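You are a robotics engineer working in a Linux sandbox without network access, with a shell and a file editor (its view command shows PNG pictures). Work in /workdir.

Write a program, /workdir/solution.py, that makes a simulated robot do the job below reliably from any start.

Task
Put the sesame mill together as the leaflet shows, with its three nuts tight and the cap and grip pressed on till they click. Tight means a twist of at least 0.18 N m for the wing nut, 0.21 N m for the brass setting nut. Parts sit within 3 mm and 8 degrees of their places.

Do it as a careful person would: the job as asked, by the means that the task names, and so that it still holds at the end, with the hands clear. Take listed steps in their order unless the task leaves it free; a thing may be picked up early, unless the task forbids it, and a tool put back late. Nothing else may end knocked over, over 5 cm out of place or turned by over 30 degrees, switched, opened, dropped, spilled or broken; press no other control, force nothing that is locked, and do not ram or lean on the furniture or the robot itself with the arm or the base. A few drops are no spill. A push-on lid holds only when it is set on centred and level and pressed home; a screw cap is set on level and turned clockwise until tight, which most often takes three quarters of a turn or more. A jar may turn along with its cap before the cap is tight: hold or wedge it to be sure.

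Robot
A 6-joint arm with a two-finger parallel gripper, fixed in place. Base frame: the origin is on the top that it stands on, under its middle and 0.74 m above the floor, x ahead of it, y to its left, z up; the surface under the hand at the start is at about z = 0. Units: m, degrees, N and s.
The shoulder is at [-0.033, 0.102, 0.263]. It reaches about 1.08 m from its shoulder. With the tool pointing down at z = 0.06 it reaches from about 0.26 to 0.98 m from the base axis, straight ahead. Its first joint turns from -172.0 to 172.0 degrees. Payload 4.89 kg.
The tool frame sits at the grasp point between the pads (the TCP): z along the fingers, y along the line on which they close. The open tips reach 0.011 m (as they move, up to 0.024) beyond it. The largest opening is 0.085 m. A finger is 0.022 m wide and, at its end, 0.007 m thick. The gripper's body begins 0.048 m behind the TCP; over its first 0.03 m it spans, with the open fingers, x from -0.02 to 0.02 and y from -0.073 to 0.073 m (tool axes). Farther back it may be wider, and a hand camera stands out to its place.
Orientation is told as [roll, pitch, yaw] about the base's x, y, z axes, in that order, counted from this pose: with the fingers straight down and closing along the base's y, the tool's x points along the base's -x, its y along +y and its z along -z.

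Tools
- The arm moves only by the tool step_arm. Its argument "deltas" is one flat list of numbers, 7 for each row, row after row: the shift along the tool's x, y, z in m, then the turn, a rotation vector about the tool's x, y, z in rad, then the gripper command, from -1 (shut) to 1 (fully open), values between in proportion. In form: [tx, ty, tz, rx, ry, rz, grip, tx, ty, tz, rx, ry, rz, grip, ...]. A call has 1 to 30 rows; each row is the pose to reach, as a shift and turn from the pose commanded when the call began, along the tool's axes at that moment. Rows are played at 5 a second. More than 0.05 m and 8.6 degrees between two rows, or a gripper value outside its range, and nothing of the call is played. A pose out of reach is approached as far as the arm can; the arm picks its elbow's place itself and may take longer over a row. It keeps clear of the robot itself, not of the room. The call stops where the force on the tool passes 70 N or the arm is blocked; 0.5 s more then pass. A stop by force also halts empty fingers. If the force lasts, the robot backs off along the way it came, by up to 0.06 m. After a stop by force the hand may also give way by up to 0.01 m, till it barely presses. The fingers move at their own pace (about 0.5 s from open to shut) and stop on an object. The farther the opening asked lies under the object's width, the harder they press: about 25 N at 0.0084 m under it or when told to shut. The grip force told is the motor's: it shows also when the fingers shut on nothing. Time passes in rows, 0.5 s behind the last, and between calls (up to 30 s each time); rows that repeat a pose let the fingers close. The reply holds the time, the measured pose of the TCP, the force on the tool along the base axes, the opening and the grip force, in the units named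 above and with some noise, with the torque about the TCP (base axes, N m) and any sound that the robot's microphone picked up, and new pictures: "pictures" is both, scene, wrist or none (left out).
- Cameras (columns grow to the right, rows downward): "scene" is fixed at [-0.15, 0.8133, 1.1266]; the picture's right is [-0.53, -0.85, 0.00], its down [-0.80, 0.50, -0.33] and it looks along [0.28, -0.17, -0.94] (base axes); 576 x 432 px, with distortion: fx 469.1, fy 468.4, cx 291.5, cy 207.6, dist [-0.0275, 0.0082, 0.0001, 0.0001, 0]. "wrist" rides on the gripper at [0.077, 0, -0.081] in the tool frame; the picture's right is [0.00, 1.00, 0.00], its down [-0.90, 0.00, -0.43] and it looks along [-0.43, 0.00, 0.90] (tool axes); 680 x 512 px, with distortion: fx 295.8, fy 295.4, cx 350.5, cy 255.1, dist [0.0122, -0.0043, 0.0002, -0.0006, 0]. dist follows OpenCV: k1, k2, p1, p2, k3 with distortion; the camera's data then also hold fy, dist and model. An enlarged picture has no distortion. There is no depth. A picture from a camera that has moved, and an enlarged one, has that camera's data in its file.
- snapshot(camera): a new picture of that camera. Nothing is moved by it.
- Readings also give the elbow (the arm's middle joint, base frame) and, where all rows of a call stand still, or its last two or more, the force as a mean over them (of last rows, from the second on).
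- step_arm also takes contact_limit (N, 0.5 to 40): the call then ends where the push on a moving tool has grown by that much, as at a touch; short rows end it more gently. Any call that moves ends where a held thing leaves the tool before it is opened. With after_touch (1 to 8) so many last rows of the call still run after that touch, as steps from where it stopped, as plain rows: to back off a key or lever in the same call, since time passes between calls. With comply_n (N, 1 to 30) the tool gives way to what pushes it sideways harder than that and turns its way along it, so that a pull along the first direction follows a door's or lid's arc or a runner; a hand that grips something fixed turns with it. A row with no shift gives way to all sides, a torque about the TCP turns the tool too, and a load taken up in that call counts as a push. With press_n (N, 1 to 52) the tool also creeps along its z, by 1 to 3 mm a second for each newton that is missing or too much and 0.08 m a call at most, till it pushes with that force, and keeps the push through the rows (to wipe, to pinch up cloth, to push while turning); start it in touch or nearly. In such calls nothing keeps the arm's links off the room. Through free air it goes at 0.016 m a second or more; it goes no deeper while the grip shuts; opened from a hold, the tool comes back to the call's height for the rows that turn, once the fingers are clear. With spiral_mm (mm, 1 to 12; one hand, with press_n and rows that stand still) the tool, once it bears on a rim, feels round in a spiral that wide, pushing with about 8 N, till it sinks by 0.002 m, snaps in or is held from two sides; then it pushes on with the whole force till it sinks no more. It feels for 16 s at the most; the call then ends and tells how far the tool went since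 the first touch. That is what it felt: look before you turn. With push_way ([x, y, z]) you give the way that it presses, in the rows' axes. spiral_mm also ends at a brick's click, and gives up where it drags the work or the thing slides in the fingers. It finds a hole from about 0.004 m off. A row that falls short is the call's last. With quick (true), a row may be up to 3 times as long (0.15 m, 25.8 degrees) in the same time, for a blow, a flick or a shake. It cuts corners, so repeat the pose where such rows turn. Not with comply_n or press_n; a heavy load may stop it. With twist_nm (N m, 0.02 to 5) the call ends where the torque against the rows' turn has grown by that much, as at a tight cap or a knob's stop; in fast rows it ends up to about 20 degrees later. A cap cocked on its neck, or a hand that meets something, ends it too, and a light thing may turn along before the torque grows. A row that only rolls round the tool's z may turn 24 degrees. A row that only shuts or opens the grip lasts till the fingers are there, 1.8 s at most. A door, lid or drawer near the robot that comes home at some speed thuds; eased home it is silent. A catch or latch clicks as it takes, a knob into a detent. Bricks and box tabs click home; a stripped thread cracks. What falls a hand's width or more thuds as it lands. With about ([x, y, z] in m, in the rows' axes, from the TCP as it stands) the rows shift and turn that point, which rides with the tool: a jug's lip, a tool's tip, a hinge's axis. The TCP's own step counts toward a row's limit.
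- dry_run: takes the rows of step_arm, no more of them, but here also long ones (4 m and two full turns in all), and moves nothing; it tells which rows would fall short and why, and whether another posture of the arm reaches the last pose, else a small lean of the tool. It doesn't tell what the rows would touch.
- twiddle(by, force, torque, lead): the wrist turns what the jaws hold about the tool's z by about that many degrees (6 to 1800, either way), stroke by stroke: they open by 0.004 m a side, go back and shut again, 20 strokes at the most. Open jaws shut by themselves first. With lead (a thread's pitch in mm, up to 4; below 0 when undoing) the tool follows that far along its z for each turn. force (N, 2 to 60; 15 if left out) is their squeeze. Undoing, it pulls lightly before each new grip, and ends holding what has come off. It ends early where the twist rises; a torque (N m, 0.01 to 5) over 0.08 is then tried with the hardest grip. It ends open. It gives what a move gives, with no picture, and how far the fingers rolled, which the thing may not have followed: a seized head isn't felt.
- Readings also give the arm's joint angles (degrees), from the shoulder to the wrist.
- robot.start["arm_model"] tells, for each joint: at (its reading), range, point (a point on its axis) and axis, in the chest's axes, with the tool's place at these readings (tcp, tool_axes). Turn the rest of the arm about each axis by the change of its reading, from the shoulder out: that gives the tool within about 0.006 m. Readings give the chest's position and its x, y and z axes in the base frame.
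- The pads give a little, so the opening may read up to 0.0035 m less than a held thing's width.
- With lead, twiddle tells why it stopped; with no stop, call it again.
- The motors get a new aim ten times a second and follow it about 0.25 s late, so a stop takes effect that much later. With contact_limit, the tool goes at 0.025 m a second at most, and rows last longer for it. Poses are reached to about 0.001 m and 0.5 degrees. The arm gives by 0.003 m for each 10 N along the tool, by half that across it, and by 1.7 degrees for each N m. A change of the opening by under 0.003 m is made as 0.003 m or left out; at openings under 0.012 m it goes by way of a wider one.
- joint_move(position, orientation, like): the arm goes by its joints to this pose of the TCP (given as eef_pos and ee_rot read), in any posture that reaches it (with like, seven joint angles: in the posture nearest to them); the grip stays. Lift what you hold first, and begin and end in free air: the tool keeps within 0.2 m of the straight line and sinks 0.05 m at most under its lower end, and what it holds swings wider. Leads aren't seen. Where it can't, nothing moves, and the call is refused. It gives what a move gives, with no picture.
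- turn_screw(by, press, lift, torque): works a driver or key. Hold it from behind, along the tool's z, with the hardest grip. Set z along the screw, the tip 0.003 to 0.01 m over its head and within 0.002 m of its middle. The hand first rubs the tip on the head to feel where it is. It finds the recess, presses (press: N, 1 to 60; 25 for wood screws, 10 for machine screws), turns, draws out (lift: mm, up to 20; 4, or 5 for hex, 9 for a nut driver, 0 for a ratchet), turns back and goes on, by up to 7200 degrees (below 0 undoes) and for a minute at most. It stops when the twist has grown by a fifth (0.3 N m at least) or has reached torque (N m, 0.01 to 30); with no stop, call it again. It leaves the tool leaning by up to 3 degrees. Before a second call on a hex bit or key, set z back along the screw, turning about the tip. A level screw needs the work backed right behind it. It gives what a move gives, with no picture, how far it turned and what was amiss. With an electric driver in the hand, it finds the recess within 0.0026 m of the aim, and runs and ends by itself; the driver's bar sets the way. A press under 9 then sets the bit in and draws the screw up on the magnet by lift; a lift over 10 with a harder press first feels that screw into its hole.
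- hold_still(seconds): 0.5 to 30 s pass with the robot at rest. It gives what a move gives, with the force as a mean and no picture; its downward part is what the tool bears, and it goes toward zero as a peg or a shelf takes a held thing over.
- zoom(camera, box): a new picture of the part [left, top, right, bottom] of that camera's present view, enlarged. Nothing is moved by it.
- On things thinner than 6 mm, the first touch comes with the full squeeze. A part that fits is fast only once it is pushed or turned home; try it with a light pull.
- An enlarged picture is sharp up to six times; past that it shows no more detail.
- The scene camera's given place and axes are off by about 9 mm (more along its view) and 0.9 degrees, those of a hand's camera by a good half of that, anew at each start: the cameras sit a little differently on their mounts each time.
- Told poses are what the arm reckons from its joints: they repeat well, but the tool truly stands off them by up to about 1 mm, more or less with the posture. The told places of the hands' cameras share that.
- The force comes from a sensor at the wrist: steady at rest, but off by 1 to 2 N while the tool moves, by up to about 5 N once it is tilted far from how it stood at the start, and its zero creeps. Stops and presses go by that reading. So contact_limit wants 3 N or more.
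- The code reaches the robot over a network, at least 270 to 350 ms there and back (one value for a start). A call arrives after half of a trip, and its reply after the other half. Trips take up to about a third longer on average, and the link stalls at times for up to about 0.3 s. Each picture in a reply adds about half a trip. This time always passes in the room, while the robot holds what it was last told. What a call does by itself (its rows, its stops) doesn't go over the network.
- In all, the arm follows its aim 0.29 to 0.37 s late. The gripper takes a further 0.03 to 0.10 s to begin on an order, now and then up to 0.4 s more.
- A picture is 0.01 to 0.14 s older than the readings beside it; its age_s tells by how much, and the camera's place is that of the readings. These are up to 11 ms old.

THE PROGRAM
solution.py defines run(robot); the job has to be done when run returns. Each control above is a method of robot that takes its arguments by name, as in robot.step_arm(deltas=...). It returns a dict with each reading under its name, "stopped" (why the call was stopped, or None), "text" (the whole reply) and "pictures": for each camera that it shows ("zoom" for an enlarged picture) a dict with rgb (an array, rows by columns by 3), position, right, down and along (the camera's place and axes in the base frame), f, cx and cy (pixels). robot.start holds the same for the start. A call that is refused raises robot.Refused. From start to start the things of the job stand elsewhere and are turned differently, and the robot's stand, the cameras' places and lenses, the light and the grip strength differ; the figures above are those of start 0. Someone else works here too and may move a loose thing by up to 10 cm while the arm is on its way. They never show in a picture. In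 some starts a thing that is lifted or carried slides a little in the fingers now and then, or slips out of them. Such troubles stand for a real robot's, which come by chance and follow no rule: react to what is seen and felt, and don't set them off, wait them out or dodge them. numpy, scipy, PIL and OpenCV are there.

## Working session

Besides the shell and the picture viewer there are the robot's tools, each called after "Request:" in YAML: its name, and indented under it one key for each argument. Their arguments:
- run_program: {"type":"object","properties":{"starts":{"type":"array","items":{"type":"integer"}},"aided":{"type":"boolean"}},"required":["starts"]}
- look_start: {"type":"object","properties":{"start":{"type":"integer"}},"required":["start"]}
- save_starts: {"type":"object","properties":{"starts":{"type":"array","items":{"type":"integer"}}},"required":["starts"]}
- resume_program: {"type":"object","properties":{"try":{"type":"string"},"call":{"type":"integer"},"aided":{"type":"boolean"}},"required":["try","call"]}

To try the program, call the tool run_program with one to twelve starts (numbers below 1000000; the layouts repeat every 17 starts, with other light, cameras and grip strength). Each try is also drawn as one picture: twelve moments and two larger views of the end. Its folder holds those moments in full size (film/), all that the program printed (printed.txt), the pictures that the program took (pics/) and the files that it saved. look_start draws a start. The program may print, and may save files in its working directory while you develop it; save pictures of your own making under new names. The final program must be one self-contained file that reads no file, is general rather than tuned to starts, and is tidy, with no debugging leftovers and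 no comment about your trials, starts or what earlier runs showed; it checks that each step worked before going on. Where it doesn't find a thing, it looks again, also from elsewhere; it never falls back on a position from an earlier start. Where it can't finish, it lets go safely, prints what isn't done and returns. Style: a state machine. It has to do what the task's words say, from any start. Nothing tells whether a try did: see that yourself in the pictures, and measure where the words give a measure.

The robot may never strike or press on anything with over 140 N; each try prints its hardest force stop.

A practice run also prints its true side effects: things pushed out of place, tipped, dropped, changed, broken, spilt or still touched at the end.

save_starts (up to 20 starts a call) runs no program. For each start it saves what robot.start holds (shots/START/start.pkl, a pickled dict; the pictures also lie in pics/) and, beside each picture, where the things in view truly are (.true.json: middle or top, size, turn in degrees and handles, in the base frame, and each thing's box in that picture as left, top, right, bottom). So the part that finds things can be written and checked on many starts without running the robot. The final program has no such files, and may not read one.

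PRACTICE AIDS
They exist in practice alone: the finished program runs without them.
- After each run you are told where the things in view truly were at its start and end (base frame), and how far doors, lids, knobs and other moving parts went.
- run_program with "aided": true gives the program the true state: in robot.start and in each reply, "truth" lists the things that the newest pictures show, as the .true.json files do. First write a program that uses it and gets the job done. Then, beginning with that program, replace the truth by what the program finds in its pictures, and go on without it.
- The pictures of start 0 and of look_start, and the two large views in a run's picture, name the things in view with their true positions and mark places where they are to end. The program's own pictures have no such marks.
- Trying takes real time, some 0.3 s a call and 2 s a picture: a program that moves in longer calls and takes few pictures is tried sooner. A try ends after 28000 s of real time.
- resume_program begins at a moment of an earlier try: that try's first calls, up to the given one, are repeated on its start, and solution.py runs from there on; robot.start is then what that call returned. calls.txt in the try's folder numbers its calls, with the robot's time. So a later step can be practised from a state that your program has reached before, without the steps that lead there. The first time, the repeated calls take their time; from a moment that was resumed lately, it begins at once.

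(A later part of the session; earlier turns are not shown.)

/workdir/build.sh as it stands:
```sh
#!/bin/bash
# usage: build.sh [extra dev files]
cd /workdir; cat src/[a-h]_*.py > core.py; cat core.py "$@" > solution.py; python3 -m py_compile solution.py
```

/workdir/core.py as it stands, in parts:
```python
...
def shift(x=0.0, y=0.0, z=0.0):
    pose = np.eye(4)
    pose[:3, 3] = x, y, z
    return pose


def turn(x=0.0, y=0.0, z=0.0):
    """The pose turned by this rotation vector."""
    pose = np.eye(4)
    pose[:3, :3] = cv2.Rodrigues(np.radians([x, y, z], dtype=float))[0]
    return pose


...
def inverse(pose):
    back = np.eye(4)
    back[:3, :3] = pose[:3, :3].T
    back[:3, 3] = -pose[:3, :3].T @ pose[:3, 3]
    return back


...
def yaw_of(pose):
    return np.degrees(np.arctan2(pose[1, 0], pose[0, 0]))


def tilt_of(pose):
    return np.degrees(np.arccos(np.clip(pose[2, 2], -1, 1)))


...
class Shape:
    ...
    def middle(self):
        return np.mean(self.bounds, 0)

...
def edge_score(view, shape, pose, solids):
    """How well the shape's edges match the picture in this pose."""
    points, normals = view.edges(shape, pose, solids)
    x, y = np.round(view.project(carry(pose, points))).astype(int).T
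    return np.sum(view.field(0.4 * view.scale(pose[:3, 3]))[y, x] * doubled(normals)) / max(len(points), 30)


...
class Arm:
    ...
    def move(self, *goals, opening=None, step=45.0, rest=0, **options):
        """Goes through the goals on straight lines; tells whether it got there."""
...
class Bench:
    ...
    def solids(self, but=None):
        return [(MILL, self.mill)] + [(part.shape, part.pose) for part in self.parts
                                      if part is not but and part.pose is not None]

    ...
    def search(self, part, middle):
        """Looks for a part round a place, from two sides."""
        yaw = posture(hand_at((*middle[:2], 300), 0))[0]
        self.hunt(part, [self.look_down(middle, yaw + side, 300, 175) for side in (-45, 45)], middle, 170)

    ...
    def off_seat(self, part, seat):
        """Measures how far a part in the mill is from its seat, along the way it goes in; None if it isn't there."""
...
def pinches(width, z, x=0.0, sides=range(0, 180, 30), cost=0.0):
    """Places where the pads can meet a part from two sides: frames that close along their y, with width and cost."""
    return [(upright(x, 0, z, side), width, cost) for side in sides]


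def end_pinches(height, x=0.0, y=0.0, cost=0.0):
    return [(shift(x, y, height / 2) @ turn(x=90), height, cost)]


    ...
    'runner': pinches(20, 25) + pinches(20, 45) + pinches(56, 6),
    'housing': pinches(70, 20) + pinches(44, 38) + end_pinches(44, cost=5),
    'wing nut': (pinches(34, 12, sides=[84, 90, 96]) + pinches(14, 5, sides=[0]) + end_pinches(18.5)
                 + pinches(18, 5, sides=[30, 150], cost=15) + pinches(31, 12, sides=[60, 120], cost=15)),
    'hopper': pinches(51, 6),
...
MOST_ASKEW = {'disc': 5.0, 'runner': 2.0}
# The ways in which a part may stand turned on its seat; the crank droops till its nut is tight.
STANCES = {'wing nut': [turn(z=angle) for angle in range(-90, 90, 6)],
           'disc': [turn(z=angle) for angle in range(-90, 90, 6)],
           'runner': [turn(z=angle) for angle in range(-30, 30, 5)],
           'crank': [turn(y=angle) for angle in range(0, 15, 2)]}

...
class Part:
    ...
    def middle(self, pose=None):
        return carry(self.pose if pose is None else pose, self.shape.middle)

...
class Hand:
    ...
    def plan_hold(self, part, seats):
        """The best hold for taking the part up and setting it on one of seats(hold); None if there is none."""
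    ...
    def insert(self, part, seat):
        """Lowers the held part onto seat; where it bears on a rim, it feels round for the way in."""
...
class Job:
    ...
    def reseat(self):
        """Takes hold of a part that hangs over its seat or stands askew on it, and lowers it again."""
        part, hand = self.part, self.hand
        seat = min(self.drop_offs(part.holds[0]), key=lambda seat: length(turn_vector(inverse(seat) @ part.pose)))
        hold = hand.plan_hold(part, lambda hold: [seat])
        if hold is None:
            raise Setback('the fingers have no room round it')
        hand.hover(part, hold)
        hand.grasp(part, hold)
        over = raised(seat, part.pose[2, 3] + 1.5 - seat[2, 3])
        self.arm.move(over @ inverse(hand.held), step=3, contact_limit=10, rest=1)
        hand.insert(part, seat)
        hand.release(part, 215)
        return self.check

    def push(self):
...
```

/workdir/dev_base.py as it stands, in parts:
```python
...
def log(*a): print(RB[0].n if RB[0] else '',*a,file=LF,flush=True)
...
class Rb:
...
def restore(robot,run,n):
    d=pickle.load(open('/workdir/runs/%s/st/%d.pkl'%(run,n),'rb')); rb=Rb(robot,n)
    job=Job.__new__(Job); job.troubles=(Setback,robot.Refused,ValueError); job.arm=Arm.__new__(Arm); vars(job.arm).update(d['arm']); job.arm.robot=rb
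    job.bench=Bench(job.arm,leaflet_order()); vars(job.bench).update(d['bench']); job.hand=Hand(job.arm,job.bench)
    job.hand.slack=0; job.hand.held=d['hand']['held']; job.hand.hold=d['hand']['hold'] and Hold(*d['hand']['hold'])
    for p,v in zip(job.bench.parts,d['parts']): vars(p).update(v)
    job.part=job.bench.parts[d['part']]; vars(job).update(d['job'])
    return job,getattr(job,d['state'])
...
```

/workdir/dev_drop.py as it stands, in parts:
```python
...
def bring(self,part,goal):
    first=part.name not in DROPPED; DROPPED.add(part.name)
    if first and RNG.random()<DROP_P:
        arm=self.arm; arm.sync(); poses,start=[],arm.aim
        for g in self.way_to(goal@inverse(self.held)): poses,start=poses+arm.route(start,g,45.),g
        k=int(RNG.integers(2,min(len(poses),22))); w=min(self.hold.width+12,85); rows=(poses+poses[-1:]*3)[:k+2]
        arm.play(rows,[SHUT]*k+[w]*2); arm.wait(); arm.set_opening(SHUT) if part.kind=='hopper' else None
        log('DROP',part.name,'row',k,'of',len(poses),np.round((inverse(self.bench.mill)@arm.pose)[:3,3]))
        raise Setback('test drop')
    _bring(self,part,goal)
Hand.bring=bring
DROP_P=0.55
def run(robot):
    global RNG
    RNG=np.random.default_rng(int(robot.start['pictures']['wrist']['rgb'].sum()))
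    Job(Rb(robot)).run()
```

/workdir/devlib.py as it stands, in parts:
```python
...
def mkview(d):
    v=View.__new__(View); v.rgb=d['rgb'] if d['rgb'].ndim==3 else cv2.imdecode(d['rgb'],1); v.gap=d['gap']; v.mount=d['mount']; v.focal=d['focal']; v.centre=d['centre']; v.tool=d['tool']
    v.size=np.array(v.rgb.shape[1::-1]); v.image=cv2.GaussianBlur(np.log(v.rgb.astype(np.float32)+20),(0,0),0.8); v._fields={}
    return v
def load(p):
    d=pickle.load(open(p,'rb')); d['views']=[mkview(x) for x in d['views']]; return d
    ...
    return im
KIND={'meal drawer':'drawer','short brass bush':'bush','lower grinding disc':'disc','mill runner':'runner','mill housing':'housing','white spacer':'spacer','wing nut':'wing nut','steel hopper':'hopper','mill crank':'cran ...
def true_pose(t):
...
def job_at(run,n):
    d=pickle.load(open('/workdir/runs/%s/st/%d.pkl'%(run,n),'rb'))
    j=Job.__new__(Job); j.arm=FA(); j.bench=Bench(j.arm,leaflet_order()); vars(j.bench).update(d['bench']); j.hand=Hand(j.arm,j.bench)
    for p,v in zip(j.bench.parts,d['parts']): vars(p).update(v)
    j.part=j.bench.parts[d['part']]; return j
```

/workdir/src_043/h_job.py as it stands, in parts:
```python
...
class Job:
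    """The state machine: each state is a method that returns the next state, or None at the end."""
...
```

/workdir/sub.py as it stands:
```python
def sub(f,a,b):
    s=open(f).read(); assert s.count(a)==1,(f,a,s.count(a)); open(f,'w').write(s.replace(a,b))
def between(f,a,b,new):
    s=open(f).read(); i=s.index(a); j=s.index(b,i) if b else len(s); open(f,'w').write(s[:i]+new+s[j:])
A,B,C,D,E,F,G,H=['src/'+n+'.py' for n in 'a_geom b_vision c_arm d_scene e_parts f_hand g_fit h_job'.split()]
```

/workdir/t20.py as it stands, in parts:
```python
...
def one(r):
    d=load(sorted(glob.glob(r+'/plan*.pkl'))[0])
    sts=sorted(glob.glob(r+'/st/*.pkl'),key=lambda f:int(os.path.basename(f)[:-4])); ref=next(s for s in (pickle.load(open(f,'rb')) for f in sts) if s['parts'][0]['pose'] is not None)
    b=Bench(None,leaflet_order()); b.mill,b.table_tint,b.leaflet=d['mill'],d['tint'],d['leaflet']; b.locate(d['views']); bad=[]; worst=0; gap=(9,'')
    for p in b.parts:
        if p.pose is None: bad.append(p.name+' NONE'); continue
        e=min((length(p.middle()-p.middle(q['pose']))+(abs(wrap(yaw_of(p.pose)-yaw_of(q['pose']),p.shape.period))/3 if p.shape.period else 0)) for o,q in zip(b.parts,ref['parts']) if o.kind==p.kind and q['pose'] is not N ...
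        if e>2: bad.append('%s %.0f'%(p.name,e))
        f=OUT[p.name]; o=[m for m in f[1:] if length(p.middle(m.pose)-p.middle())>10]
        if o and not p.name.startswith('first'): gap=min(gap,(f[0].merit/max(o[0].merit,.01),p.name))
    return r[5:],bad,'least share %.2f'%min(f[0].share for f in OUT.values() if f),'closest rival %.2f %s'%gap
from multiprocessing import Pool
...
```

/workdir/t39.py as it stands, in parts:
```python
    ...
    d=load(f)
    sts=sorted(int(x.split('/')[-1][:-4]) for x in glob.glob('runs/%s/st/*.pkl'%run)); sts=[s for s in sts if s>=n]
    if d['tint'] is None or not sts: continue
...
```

```bash
cd /workdir && cat > tmp/q.py <<'E'
import glob,re,collections
R=collections.defaultdict(list)
for f in sorted(glob.glob('runs/045*/log.txt')+glob.glob('runs/03[89]*/log.txt')):
    L=open(f).read().split('\n')
    for i,l in enumerate(L):
        if ' SHIFT ' in l:
            name=re.search(r'SHIFT ([a-z ]+?) (\[|from)',l).group(1).split()[-1]
            if 'wing' in l: name='wing'
            t0=int(re.search(r' t(\d+)',l).group(1)); w=re.search(r' w(\d+)',l).group(1); tl=int(re.search(r'tilt(\d+)',l).group(1)); fall=re.search(r'fall(-?\d+)',l).group(1)
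            if t0<20: continue
            res='?'
            for m in L[i+1:]:
                if 'SETBACK' in m or 'STATE recover' in m: res='x'; break
                if ' SHIFT ' in m or 'NOSHIFT' in m: res=re.search(r' t(\d+)',m).group(1); break
                if 'STATE put' in m or 'RESULT' in m: res='UP'; break
            R[(name,t0//10*10,w,tl)].append(res+('' if abs(int(fall))<3 else '/f'+fall))
for k in sorted(R): print(k,*R[k])
E
python3 tmp/q.py; grep -A45 "DROP drawer" runs/045_start10/log.txt | grep -E "STATE|examine" | cut -c1-170 | head -20;  grep -A25 "DROP runner" runs/045_start2/log.txt | grep -E "STATE|examine" | cut -c1-170 | head
```

```text
('bush', 90, '16', 0) UP/f13 UP/f11 UP/f8
('bush', 90, '16', 5) UP/f5
('cap', 90, '16', 5) UP/f7 x/f7 UP/f7 UP/f7
('cap', 130, '16', 44) UP/f3
('cap', 130, '16', 54) 90 139
('cap', 130, '16', 84) 180/f4
('cap', 180, '16', 85) 90/f4
('collar', 90, '22', 15) UP
('crank', 90, '12', 40) UP UP x UP UP UP
('crank', 90, '12', 140) 90/f23 x/f26
('disc', 90, '50', 5) UP
('disc', 90, '50', 10) 180
('disc', 90, '54', 0) UP 180 180
('disc', 90, '54', 5) UP UP UP UP
('disc', 90, '54', 180) UP/f13 180/f14 180/f17
('disc', 90, '56', 0) UP
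('disc', 90, '56', 10) UP
('disc', 180, '50', 80) 90 90
('disc', 180, '56', 80) 90 90 90 90
('drawer', 90, '34', 40) UP UP UP
('drawer', 90, '34', 42) 0
('drawer', 90, '34', 140) 90/f27
('drawer', 180, '52', 80) x
('grip', 80, '27', 0) UP UP UP UP UP UP UP UP UP
('grip', 80, '27', 153) 180/f13
('grip', 80, '27', 168) 180/f5
('grip', 80, '27', 178) 180/f9 180/f7 162/f11
('grip', 160, '27', 62) 83 83
('grip', 180, '21', 85) 83 83 83 83
('hopper', 50, '3', 0) UP UP UP
('hopper', 180, '51', 80) 58 58 58
('housing', 90, '43', 0) UP
('housing', 90, '69', 0) UP UP UP UP x
('housing', 180, '70', 80) 90 90 x 90 180 90 91
('nut', 90, '32', 0) 180/f3 180/f3 UP/f4 UP UP UP/f3 x/f3 UP UP UP/f3 UP/f3
('nut', 90, '32', 25) 180 UP
('nut', 90, '32', 165) 180/f13
('nut', 90, '32', 180) 180/f15
('nut', 180, '32', 85) 90 90 90 90 90 90 90
('nut', 180, '32', 95) 90
('runner', 100, '20', 10) x
('runner', 110, '20', 0) UP UP UP UP UP UP x x UP UP
('runner', 110, '20', 10) UP UP
('runner', 110, '56', 25) UP
('runner', 110, '56', 30) UP
('spacer', 90, '16', 5) UP/f6 UP/f6 UP
('wing', 80, '34', 179) UP/f31
('wing', 90, '18', 40) 90/f10 90/f10 90/f10 90/f10 120/f10
('wing', 90, '18', 140) UP/f27 90/f49 90/f43 90/f19 90/f30 UP/f49 90/f34 UP/f28
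('wing', 90, '33', 0) x/f5 x/f5 x/f5
('wing', 90, '33', 25) UP x x x x x x x UP x x x x x x UP x x x UP x UP UP 90 UP UP UP x UP UP UP UP UP x
('wing', 90, '33', 55) UP
('wing', 90, '33', 160) x/f25 x/f42
('wing', 90, '34', 170) 90/f56 90/f46
('wing', 100, '34', 32) 90
('wing', 120, '34', 25) UP UP UP/f5 UP UP UP UP/f5
('wing', 120, '34', 30) 120/f10
('wing', 120, '34', 35) x UP
('wing', 120, '34', 45) 120
('wing', 120, '34', 55) 120
('wing', 120, '34', 75) 90 90
('wing', 120, '34', 85) 90 90
45 STATE recover drawer t=100
49 STATE find drawer t=106
59   examine drawer [0.1  0.02] 0.24 | est [246.5 461.9  17. ] true [-109  780   17] t0 y-19.0 z[0.0, 0.034]
59   examine drawer [0.22 0.02] 0.24 | est [244.1 464.8  23.7] true [-109  780   17] t0 y-19.0 z[0.0, 0.034]
66   examine drawer [0.1 0.1] 0.36 | est [219.5 738.6  13.2] true [-109  780   17] t0 y-19.0 z[0.0, 0.034]
66   examine drawer [0.22 0.13] 0.41 | est [220.8 734.4  23.4] true [-109  780   17] t0 y-19.0 z[0.0, 0.034]
73   examine drawer [0.1  0.03] 0.28 | est [337.8 549.6  17. ] true [-109  780   17] t0 y-19.0 z[0.0, 0.034]
73   examine drawer [0.22 0.08] 0.36 | est [300.7 582.3  36.8] true [-109  780   17] t0 y-19.0 z[0.0, 0.034]
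98   examine drawer [0.1  0.06] 0.31 | est [344.9 251.5  28. ] true [-109  780   17] t0 y-19.0 z[0.0, 0.034]
98   examine drawer [0.22 0.07] 0.35 | est [343.8 265.3  38.6] true [-109  780   17] t0 y-19.0 z[0.0, 0.034]
105   examine drawer [0.1  0.05] 0.34 | est [477.9 913.2  26. ] true [-109  780   17] t0 y-19.0 z[0.0, 0.034]
105   examine drawer [0.22 0.06] 0.36 | est [471.2 914.   30.8] true [-109  780   17] t0 y-19.0 z[0.0, 0.034]
112   examine drawer [0.1  0.06] 0.39 | est [537.6 359.6  26. ] true [-109  780   17] t0 y-19.0 z[0.0, 0.034]
112   examine drawer [0.22 0.11] 0.4 | est [536.  351.8  33.7] true [-109  780   17] t0 y-19.0 z[0.0, 0.034]
112 STATE recover drawer t=447
116 STATE find drawer t=480
126   examine drawer [0.1  0.02] 0.23 | est [260.5 457.6  17. ] true [-109  780   17] t0 y-19.0 z[0.0, 0.034]
126   examine drawer [0.22 0.05] 0.3 | est [248.4 459.5  26.8] true [-109  780   17] t0 y-19.0 z[0.0, 0.034]
150 STATE recover runner t=400
154 STATE find runner t=405
178 STATE recover runner t=476
182 STATE find runner t=509
```

```bash
cd /workdir && ls runs/045_start0/d519* runs/045_start2/d645* && python3 - <<'E'
import cv2, numpy as np,glob
fs=[glob.glob('runs/045_start0/d519*.jpg')[0],glob.glob('runs/045_start2/d645*.jpg')[0],glob.glob('runs/045_start3/d685*.jpg')[0]]
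cv2.imwrite('tmp/a.png',np.hstack([cv2.resize(cv2.imread(f),(480,361)) for f in fs]))
E
```

```text
runs/045_start0/d519_seated_crank.jpg
runs/045_start0/d519_seated_crank.pkl
runs/045_start2/d645_seated_crank.jpg
runs/045_start2/d645_seated_crank.pkl
```

View /workdir/tmp/a.png

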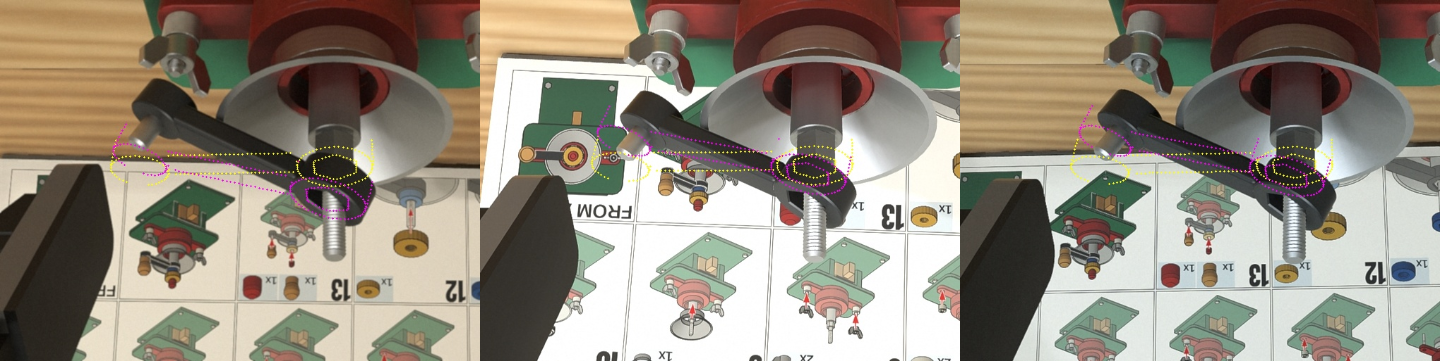

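```bash
cd /workdir && python3 - <<'E'
from sub import *
sub(E,"""# The ways in which a part may stand turned on its seat; the crank droops till its nut is tight.
""","""# The ways in which a part may stand turned on its seat. The crank droops till its nut is tight; off the hexagon it
# hangs on the axle with its arm on the hopper's rim.
""")
sub(E,"""           'crank': [turn(y=angle) for angle in range(0, 15, 2)]}""",
"""           'crank': ([turn(y=angle) for angle in range(0, 15, 2)]
                     + [turn(z=angle) @ shift(x=-2) @ turn(y=27) for angle in range(-30, 31, 3)])}""")
sub(E,"pinches(14, 5, sides=[0]) + end_pinches(18.5)\n","pinches(14, 5, sides=[0]) + end_pinches(18.5, cost=8)\n")
sub(E,"""    'housing': pinches(70, 20) + pinches(44, 38) + end_pinches(44, cost=5),
""","""    'housing': (pinches(70, 20) + pinches(44, 38) + end_pinches(44, cost=5)
                + pinches(22, 4, -58, [0], cost=20) + pinches(22, 4, 58, [0], cost=20)),
""")
E
cat src/[a-h]_*.py > core.py; cat > tmp/q.py <<'E'
import sys,glob,time; sys.path.insert(0,'/workdir')
from devlib import *
core.DEBUG=lambda tag,part,view,b,a,n,share: print('   ',np.round(n,2),'share %.2f'%share,'score %.2f'%edge_score(view,part.shape,a,J.bench.solids(but=part)),np.round(part.middle(a),1),'tilt %.0f yaw %.0f'%(tilt_of(a),yaw_of(a)),end='')
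for f in sorted(glob.glob('runs/045*/d*_seated_crank.pkl')):
    run=f.split('/')[1]; n=int(f.split('/')[2][1:].split('_')[0]); d=pickle.load(open(f,'rb'))
    sts=sorted(int(x.split('/')[-1][:-4]) for x in glob.glob('runs/%s/st/*.pkl'%run)); s=max(x for x in sts if x<n)
    if n>700 and run[-1] in '0239' and not run.endswith('10'): continue
    J=job_at(run,s); v=mkview(d['view']); J.arm.look=lambda *a:v; J.bench.face_mill=lambda s:None; p=J.part
    t=time.time(); print(run,n,end=''); off=J.bench.off_seat(p,J.seat(p))
    print(' off',off and round(off,1),[(np.round(np.multiply(x['centre'],1000)),x['tilt'],x['yaw']) for x in d['truth'] if x['name']=='mill crank'],'%.1fs'%(time.time()-t))
    if off and off>3:
        seat=J.seat(p); h=J.hand.plan_hold(p,lambda h:[seat]); print('      hold',h and (h.width,h.cost,(p.pose@h.tool)[:3,2],h.tool[:3,3]))
E
OMP_NUM_THREADS=1 python3 tmp/q.py 2>&1 | cut -c1-230
```

```text
045_start0 519    [ 0.17  1.86 16.78 -4.69] share 0.62 score 0.46 [246.9 566.5 133.9] tilt 27 yaw -93 off 16.8 [(array([247., 566., 134.]), 27, -94.0)] 12.0s
      hold (28, 0.0, array([ 0.03,  0.45, -0.89]), array([ 0.  ,  0.  , 25.24]))
045_start0 579    [ 0.17  1.89 16.78 -4.66] share 0.61 score 0.45 [246.9 566.5 133.9] tilt 27 yaw -93 off 16.8 [(array([247., 566., 134.]), 27, -94.0)] 12.1s
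      hold (28, 0.0, array([ 0.03,  0.45, -0.89]), array([ 0.  ,  0.  , 25.24]))
045_start0 646    [ 0.15  1.88 17.17 -4.96] share 0.62 score 0.46 [246.8 566.5 134.3] tilt 27 yaw -93 off 17.2 [(array([247., 566., 134.]), 27, -94.0)] 12.5s
      hold (28, 0.0, array([ 0.03,  0.45, -0.89]), array([ 0.  ,  0.  , 25.24]))
045_start10 777    [-0.08  0.23  1.05  0.63] share 0.56 score 0.47 [251.7 565.9 133.8] tilt 2 yaw -88 off 1.0 [(array([252., 565., 132.]), 4, -88.0)] 11.4s
045_start11 709    [-0.11  0.06  0.84  0.34] share 0.47 score 0.52 [251.6 563.8 132.4] tilt 4 yaw -88 off 0.8 [(array([251., 565., 132.]), 4, -89.0)] 10.9s
045_start2 645    [-0.22  2.39 17.16  1.74] share 0.59 score 0.44 [252.5 566.7 134.3] tilt 27 yaw -86 off 17.2 [(array([252., 566., 134.]), 27, -87.0)] 11.0s
      hold (28, 0.0, array([-0.04,  0.45, -0.89]), array([ 0.  ,  0.  , 25.24]))
045_start2 698    [-0.21  2.45 17.19  2.05] share 0.52 score 0.42 [252.7 566.7 134.3] tilt 27 yaw -86 off 17.2 [(array([252., 566., 134.]), 27, -87.0)] 10.5s
      hold (28, 0.0, array([-0.04,  0.45, -0.89]), array([ 0.  ,  0.  , 25.24]))
045_start3 685    [-0.08  2.45 17.59 -1.08] share 0.58 score 0.46 [251.3 566.4 134.7] tilt 27 yaw -89 off 17.6 [(array([251., 566., 134.]), 27, -89.0)] 11.1s
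      hold (28, 0.0, array([-0.02,  0.45, -0.89]), array([ 0.  ,  0.  , 25.24]))
045_start5 447    [-0.1   0.21  1.11  0.5 ] share 0.51 score 0.50 [251.8 564.9 133.9] tilt 2 yaw -88 off 1.1 [(array([252., 565., 132.]), 4, -88.0)] 11.3s
045_start7 1000    [-0.02  0.06  0.96  0.46] share 0.58 score 0.46 [251.8 564.9 133.7] tilt 2 yaw -88 off 1.0 [(array([252., 565., 132.]), 4, -88.0)] 11.3s
045_start7 915    [-0.1   1.93 12.69  0.01] share 0.38 score 0.14 [251.5 565.4 129.8] tilt 27 yaw -88 off None [(array([291., 358.,  13.]), 90, 165.0)] 11.0s
045_start8 549    [ 0.1   0.18  1.11 -0.43] share 0.59 score 0.53 [577.5 222.6 133.9] tilt 2 yaw -133 off 1.1 [(array([578., 222., 132.]), 4, -133.0)] 11.1s
045_start9 590    [-0.11  2.01 18.74  0.34] share 0.73 score 0.38 [250.8 567.  135.9] tilt 27 yaw -87 off 18.7 [(array([253., 567., 134.]), 27, -87.0)] 10.5s
      hold (28, 0.0, array([-0.02,  0.45, -0.89]), array([ 0.  ,  0.  , 25.24]))
045_start9 650    [-0.12  1.84 18.54  0.41] share 0.70 score 0.39 [250.8 566.9 135.7] tilt 27 yaw -87 off 18.5 [(array([253., 567., 134.]), 27, -87.0)] 10.5s
      hold (28, 0.0, array([-0.02,  0.45, -0.89]), array([ 0.  ,  0.  , 25.24]))
```

```bash
cd /workdir && python3 - <<'E'
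from sub import *
sub(E,"shift(x=-2) @ turn(y=27) for angle in range(-30, 31, 3)","shift(x=-4) @ turn(y=27) for angle in range(-30, 31, 5)")
E
cat > dev_y.py <<'E'

class Short(Job):
    def choose(self):
        return None if self.target.done else Job.choose(self)
def run(robot):
    t=robot.start['time']
    r,n=min([(1439,'045_start0',517),(1571,'045_start9',588),(1844,'045_start2',643),(500,'045_start1',214)],key=lambda e:abs(e[0]-t))[1:]
    job,state=restore(robot,r,n)
    job.__class__=Short; Short.target=job.part; job.part.steps=35
    job.run(state)
E
grep -n "def run" -A8 src/h_job.py | head -14; ./build.sh dev_base.py dev_y.py; sed -n 515,519p runs/045_start0/calls.txt
```

```text
18:    def run(self, state=None):
19-        state = state or self.find_mill
20-        while state is not None:
21-            DEBUG_STATE(self, state)
22-            try:
23-                state = state()
24-            except self.troubles as trouble:
25-                print(f'{self.part.name}: {trouble}')
26-                state = self.recover
--
249:def run(robot):
250-    Job(robot).run()
515 1436.5 s step_arm
516 1437.9 s step_arm
517 1439.2 s step_arm
518 1443.5 s step_arm
519 1443.9 s zoom
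```

Request:
resume_program:
  try: "045_start0"
  call: 517
  aided: true

```text
start 0: the program ran to its end; ended at 1535 s after 22 calls; force stops 0; side effects: none; picture: runs/046_start0/film.png
truly, at the start (base frame, m): meal drawer middle [0.305, 0.436, 0.017], turned -73.0 degrees; short brass bush middle [0.075, 0.712, 0.007], turned -86.0 degrees; lower grinding disc middle [0.083, 0.899, 0.006], turned -66.0 degrees; mill runner middle [0.085, 0.807, 0.033], turned -94.0 degrees; mill housing middle [0.401, 0.924, 0.022], turned -124.0 degrees; white spacer middle [0.167, 0.294, 0.006], turned -98.0 degrees; white spacer middle [0.258, 0.212, 0.006], turned -68.0 degrees; steel hopper middle [0.23, 0.732, 0.016], turned -82.0 degrees; mill crank middle [0.362, 0.322, 0.012], turned -82.0 degrees; blue collar middle [0.102, 0.384, 0.004], turned -114.0 degrees; wing nut middle [0.089, 0.445, 0.01], turned -86.0 degrees; wing nut middle [0.297, 0.28, 0.01], turned -89.0 degrees; crank grip middle [0.011, 0.449, 0.018], turned -109.0 degrees; brass setting nut middle [0.137, 0.476, 0.007], turned -53.0 degrees; axle cap middle [0.214, 0.323, 0.008], turned -98.0 degrees; thumb nut middle [0.223, 0.126, 0.009], turned 180.0 degrees
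truly, at the end (base frame, m): meal drawer middle [0.239, 0.6, 0.025], turned -90.0 degrees; mill runner middle [0.25, 0.6, 0.1], turned 77.0 degrees; mill housing middle [0.25, 0.6, 0.076], turned 90.0 degrees; white spacer middle [0.25, 0.536, 0.068], turned -44.0 degrees; white spacer middle [0.25, 0.664, 0.068], turned -38.0 degrees; steel hopper middle [0.251, 0.6, 0.102], turned -97.0 degrees; mill crank middle [0.242, 0.566, 0.133], turned -103.0 degrees; blue collar middle [0.102, 0.384, 0.004], turned -114.0 degrees; wing nut middle [0.25, 0.536, 0.083], turned -136.0 degrees; wing nut middle [0.25, 0.664, 0.083], turned -142.0 degrees; crank grip middle [0.011, 0.449, 0.018], turned -109.0 degrees; brass setting nut middle [0.137, 0.476, 0.007], turned -53.0 degrees; axle cap middle [0.214, 0.323, 0.008], turned -98.0 degrees; mill leaflet middle [0.556, 0.572, 0.133], turned -93.0 degrees
```

```bash
cd /workdir && cut -c1-240 runs/046_start0/log.txt; grep -n -E "^5(2[0-9]|3[0-9]) " -A1 runs/046_start0/replies.txt | grep -v "^--" | sed -e 's/joint angles.*//' | cut -c1-330 | head -50
```

```text
517 STATE find crank t=1439
519   seated crank [ 0.2   3.84 17.49 -4.33] 0.54 | est [247.2 568.5 134.6] true [247 566 134] t27 y-94.0 z[0.101, 0.167]
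519 STATE check crank t=1444
520   seated crank [ 0.2   3.96 17.77 -4.82] 0.53 | est [247.  568.6 134.9] true [247 566 134] t27 y-94.0 z[0.101, 0.167]
520 STATE reseat crank t=1444
527     > step_arm the tool went since the first touch: [-0.0001, 0.0009, -0.0036]
527     > step_arm stopped in row 2: it sank and bears again, or is held from two sides; the commanded pose is now the measured one
527   spiral crank 6.7 ['the tool went since the first touch: [-0.0001, 0.0009, -0.0036]', 'stopped in row 2: it sank and bears again, or is held from two sides; the commanded pose is now the measured one']
530     > step_arm the tool went since the first touch: [0.0002, -0.0007, -0.0009]
530     > step_arm stopped in row 2: it sank and bears again, or is held from two sides; the commanded pose is now the measured one
530   spiral crank 4.8 ['the tool went since the first touch: [0.0002, -0.0007, -0.0009]', 'stopped in row 2: it sank and bears again, or is held from two sides; the commanded pose is now the measured one']
533     > step_arm the tool went since the first touch: [-0.0002, 0.0011, -0.0085]
533     > step_arm stopped in row 2: it sank and bears again, or is held from two sides; the commanded pose is now the measured one
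533   spiral crank -3.7 ['the tool went since the first touch: [-0.0002, 0.0011, -0.0085]', 'stopped in row 2: it sank and bears again, or is held from two sides; the commanded pose is now the measured one']
537 STATE check crank t=1530
539   seated crank [0.   0.19 1.72 0.52] 0.43 | est [250.1 564.8 128.3] true [242 566 133] t5 y-103.0 z[0.117, 0.148]
539 STATE choose crank t=1535
5:520 zoom {'camera': 'wrist', 'box': [211, 228, 414, 381]}
6-   3.36 times; it has an f, cx and cy of its own
7:521 dry_run {'deltas': 7}
8-   every row is in reach
9:522 step_arm {'deltas': 18}
10-   time: 1475.8 | eef_pos: [0.2481, 0.5927, 0.2176] | ee_rot: [0.0, -27.0, 86.9] | contact_force: [-2.5, 2.1, 1.5] | mean force: [-2.08, 2.33, 1.22] | torque: [-0.36, -0.28, -0.17] | finger_gap: 0.0392 | gripper_force: 0.0 | 
11:523 step_arm {'deltas': 10, 'contact_limit': 7}
12-   time: 1479.5 | eef_pos: [0.2484, 0.5927, 0.1626] | ee_rot: [0.0, -27.0, 86.9] | contact_force: [-1.7, 2.7, 1.5] | mean force: [-1.73, 2.7, 1.44] | torque: [-0.44, -0.18, -0.13] | finger_gap: 0.0392 | gripper_force: 0.1 | 
13:524 step_arm {'deltas': 2}
14-   time: 1481.1 | eef_pos: [0.2484, 0.5927, 0.1627] | ee_rot: [0.0, -27.0, 86.9] | contact_force: [-1.7, 2.5, 1.7] | mean force: [-1.66, 2.69, 1.63] | torque: [-0.42, -0.17, -0.12] | finger_gap: 0.0281 | gripper_force: 24.4 | 
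15:525 step_arm {'deltas': 5, 'contact_limit': 10}
16-   time: 1483.0 | eef_pos: [0.2485, 0.6004, 0.1669] | ee_rot: [0.3, 0.1, 91.8] | contact_force: [-1.6, 1.3, -0.3] | torque: [-0.15, -0.25, 0.01] | finger_gap: 0.0281 | gripper_force: 24.5 | 
17:526 step_arm {'deltas': 6, 'contact_limit': 10}
18-   time: 1484.8 | eef_pos: [0.2487, 0.6006, 0.1589] | ee_rot: [0.3, 0.0, 91.7] | contact_force: [-2.0, 2.4, -0.4] | torque: [-0.32, -0.29, 0.03] | finger_gap: 0.0281 | gripper_force: 24.9 | 
19:527 step_arm {'deltas': 2, 'press_n': 8, 'spiral_mm': 3, 'push_way': [7.748046665120584e-06, -0.0011624330889256935, 0.9999993243444124]}
20-   time: 1497.4 | eef_pos: [0.2488, 0.6016, 0.1544] | ee_rot: [-0.2, -1.0, 91.8] | contact_force: [-1.2, 1.5, 0.6] | mean force: [-2.94, 2.51, 7.2] | torque: [-0.16, -0.27, 0.04] | finger_gap: 0.0276 | gripper_force: 25.1 | 
21:528 step_arm {'deltas': 3, 'contact_limit': 10}
22-   time: 1498.8 | eef_pos: [0.2489, 0.6018, 0.1538] | ee_rot: [-0.2, -0.9, 91.8] | contact_force: [-1.4, 2.2, -0.8] | torque: [-0.29, -0.23, 0.01] | finger_gap: 0.0276 | gripper_force: 25.4 | 
23:529 step_arm {'deltas': 2}
24-   time: 1500.1 | eef_pos: [0.2489, 0.6018, 0.1554] | ee_rot: [-0.2, -1.0, 95.7] | contact_force: [-2.0, 2.0, -0.4] | torque: [-0.3, -0.3, -0.01] | finger_gap: 0.0276 | gripper_force: 24.6 | 
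25:530 step_arm {'deltas': 2, 'press_n': 8, 'spiral_mm': 3, 'push_way': [0.01745240643728351, 0.0034901197721058444, 0.9998416037420748]}
26-   time: 1507.7 | eef_pos: [0.2489, 0.6013, 0.1525] | ee_rot: [-0.1, -1.5, 95.8] | contact_force: [-1.2, 2.6, 0.3] | mean force: [-2.16, 0.17, 7.13] | torque: [-0.19, -0.2, 0.02] | finger_gap: 0.0276 | gripper_force: 24.3 | 
27:531 step_arm {'deltas': 3, 'contact_limit': 10}
28-   time: 1509.2 | eef_pos: [0.2491, 0.6017, 0.1524] | ee_rot: [-0.1, -1.5, 95.8] | contact_force: [-2.0, 1.1, 0.7] | torque: [-0.12, -0.27, 0.01] | finger_gap: 0.0276 | gripper_force: 24.6 | 
29:532 step_arm {'deltas': 3}
30-   time: 1510.7 | eef_pos: [0.2493, 0.6016, 0.1534] | ee_rot: [-0.1, -1.6, 87.9] | contact_force: [-2.4, 1.3, -1.1] | torque: [-0.19, -0.39, 0.0] | finger_gap: 0.0276 | gripper_force: 24.6 | 
31:533 step_arm {'deltas': 2, 'press_n': 8, 'spiral_mm': 3, 'push_way': [0.026176948307873156, 0.001744730285457862, 0.9996558024107689]}
32-   time: 1524.4 | eef_pos: [0.2491, 0.6028, 0.144] | ee_rot: [-0.3, -0.3, 86.7] | contact_force: [-2.2, 2.4, -0.5] | mean force: [-2.55, 0.61, 6.83] | torque: [-0.29, -0.35, 0.01] | finger_gap: 0.0276 | gripper_force: 24.8 | 
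33:534 step_arm {'deltas': 2, 'contact_limit': 10}
34-   time: 1525.8 | eef_pos: [0.2491, 0.603, 0.1448] | ee_rot: [-0.2, -0.3, 86.7] | contact_force: [-2.2, 2.2, -1.4] | torque: [-0.24, -0.35, 0.01] | finger_gap: 0.0276 | gripper_force: 25.2 | 
35:535 step_arm {'deltas': 2}
36-   time: 1527.3 | eef_pos: [0.2491, 0.603, 0.1448] | ee_rot: [-0.2, -0.3, 86.7] | contact_force: [-2.4, 1.6, -0.7] | mean force: [-2.44, 1.85, -0.69] | torque: [-0.21, -0.36, 0.01] | finger_gap: 0.0396 | gripper_force: 0.0 | 
37:536 step_arm {'deltas': 2}
38-   time: 1528.6 | eef_pos: [0.249, 0.6029, 0.1601] | ee_rot: [-0.3, -0.4, 86.7] | contact_force: [-2.3, 1.8, -0.5] | torque: [-0.24, -0.35, 0.0] | finger_gap: 0.0396 | gripper_force: 0.1 | 
39:537 step_arm {'deltas': 3}
40-   time: 1530.2 | eef_pos: [0.2488, 0.6026, 0.2149] | ee_rot: [-0.3, -0.4, 86.7] | contact_force: [-1.2, 1.5, -0.5] | torque: [-0.21, -0.2, 0.0] | finger_gap: 0.0396 | gripper_force: 0.1 | 
41:538 step_arm {'deltas': 16}
42-   time: 1534.7 | eef_pos: [0.1382, 0.6007, 0.215] | ee_rot: [0.2, -25.0, -0.2] | contact_force: [-2.1, 2.1, 0.3] | mean force: [-2.26, 1.81, 0.26] | torque: [-0.27, -0.21, -0.13] | finger_gap: 0.0853 | gripper_force: 0.0 | 
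43:539 zoom {'camera': 'wrist', 'box': [211, 228, 413, 381]}
44-   3.36 times; it has an f, cx and cy of its own
```

```bash
cd /workdir && python3 - <<'E'
from sub import *
sub(E,"shift(x=-4) @ turn(y=27)","shift(x=-2) @ turn(y=27)")
sub(H,"""        self.arm.move(over @ inverse(hand.held), step=3, contact_limit=10, rest=1)
""","""        self.arm.move(over @ inverse(hand.held), step=3, contact_limit=10, rest=1)
        if tilt_of(part.pose) > 20:  # a cocked part is taken off, to be measured in the fingers
            part.mounted = False
            return self.put
""")
E
./build.sh dev_base.py dev_y.py
```

```text
(no output)
```

Request:
resume_program:
  try: "045_start0"
  call: 517
  aided: true

```text
start 0: the program ran to its end; ended at 1504 s after 19 calls; force stops 0; side effects: none; picture: runs/047_start0/film.png
truly, at the start (base frame, m): meal drawer middle [0.305, 0.436, 0.017], turned -73.0 degrees; short brass bush middle [0.075, 0.712, 0.007], turned -86.0 degrees; lower grinding disc middle [0.083, 0.899, 0.006], turned -66.0 degrees; mill runner middle [0.085, 0.807, 0.033], turned -94.0 degrees; mill housing middle [0.401, 0.924, 0.022], turned -124.0 degrees; white spacer middle [0.167, 0.294, 0.006], turned -98.0 degrees; white spacer middle [0.258, 0.212, 0.006], turned -68.0 degrees; steel hopper middle [0.23, 0.732, 0.016], turned -82.0 degrees; mill crank middle [0.362, 0.322, 0.012], turned -82.0 degrees; blue collar middle [0.102, 0.384, 0.004], turned -114.0 degrees; wing nut middle [0.089, 0.445, 0.01], turned -86.0 degrees; wing nut middle [0.297, 0.28, 0.01], turned -89.0 degrees; crank grip middle [0.011, 0.449, 0.018], turned -109.0 degrees; brass setting nut middle [0.137, 0.476, 0.007], turned -53.0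 degrees; axle cap middle [0.214, 0.323, 0.008], turned -98.0 degrees; thumb nut middle [0.223, 0.126, 0.009], turned 180.0 degrees
truly, at the end (base frame, m): meal drawer middle [0.239, 0.6, 0.025], turned -90.0 degrees; mill runner middle [0.25, 0.6, 0.1], turned 88.0 degrees; mill housing middle [0.25, 0.6, 0.076], turned 90.0 degrees; white spacer middle [0.25, 0.536, 0.068], turned -44.0 degrees; white spacer middle [0.25, 0.664, 0.068], turned -38.0 degrees; steel hopper middle [0.251, 0.6, 0.102], turned -97.0 degrees; mill crank middle [0.25, 0.565, 0.132], turned -92.0 degrees; blue collar middle [0.102, 0.384, 0.004], turned -114.0 degrees; wing nut middle [0.25, 0.536, 0.083], turned -136.0 degrees; wing nut middle [0.25, 0.664, 0.083], turned -142.0 degrees; crank grip middle [0.011, 0.449, 0.018], turned -109.0 degrees; brass setting nut middle [0.137, 0.476, 0.007], turned -53.0 degrees; axle cap middle [0.214, 0.323, 0.008], turned -98.0 degrees; mill leaflet middle [0.556, 0.572, 0.133], turned -93.0 degrees
```

```bash
cd /workdir && cut -c1-200 runs/047_start0/log.txt
```

```text
517 STATE find crank t=1439
519   seated crank [ 0.1   1.87 16.65 -5.07] 0.5 | est [246.7 566.5 133.8] true [247 566 134] t27 y-94.0 z[0.101, 0.167]
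519 STATE check crank t=1444
520   seated crank [ 0.09  1.86 16.67 -5.15] 0.49 | est [246.7 566.5 133.8] true [247 566 134] t27 y-94.0 z[0.101, 0.167]
520 STATE reseat crank t=1444
525 STATE put crank t=1480
527   inspect crank [ 0.34 -0.12 -0.39 -0.1  -0.37] 0.65 | est [249.5 566.  185.3] true [250 566 185] t2 y-90.0 z[0.172, 0.198]
530     > step_arm the tool went since the first touch: [0.0003, -0.002, -0.0091]
530     > step_arm stopped in row 2: it sank and bears again, or is held from two sides; the commanded pose is now the measured one
530   spiral crank -1.6 ['the tool went since the first touch: [0.0003, -0.002, -0.0091]', 'stopped in row 2: it sank and bears again, or is held from two sides; the commanded pose is now the measured
534 STATE check crank t=1499
536   seated crank [ 0.   -0.34  0.38  0.21] 0.62 | est [249.9 565.2 132. ] true [250 565 132] t4 y-92.0 z[0.117, 0.148]
536 STATE choose crank t=1504
```

```bash
cd /workdir && python3 - <<'E'
s=open('dev_drop.py').read()
s=s.replace("k=int(RNG.integers(2,min(len(poses),22)))","k=len(poses) if RNG.random()<(0.6 if part.kind in('housing','disc','nut','bush') else 0.15) else min(int(RNG.choice([1,2,3,3,4,4,5,5,6,7,8,9,11,13,16])),len(poses))")
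s=s.replace("    Job(Rb(robot)).run()","    Job.MOST_STEPS=26; Job(Rb(robot)).run()").replace("DROP_P=0.55","DROP_P=0.5")
open('dev_drop.py','w').write(s)
E
./build.sh dev_base.py dev_drop.py; rm -rf runs/045_start{0,2,3,9}/near*.pkl runs/045_start{0,2,3,9}/plan*.pkl
```

```text
(no output)
```

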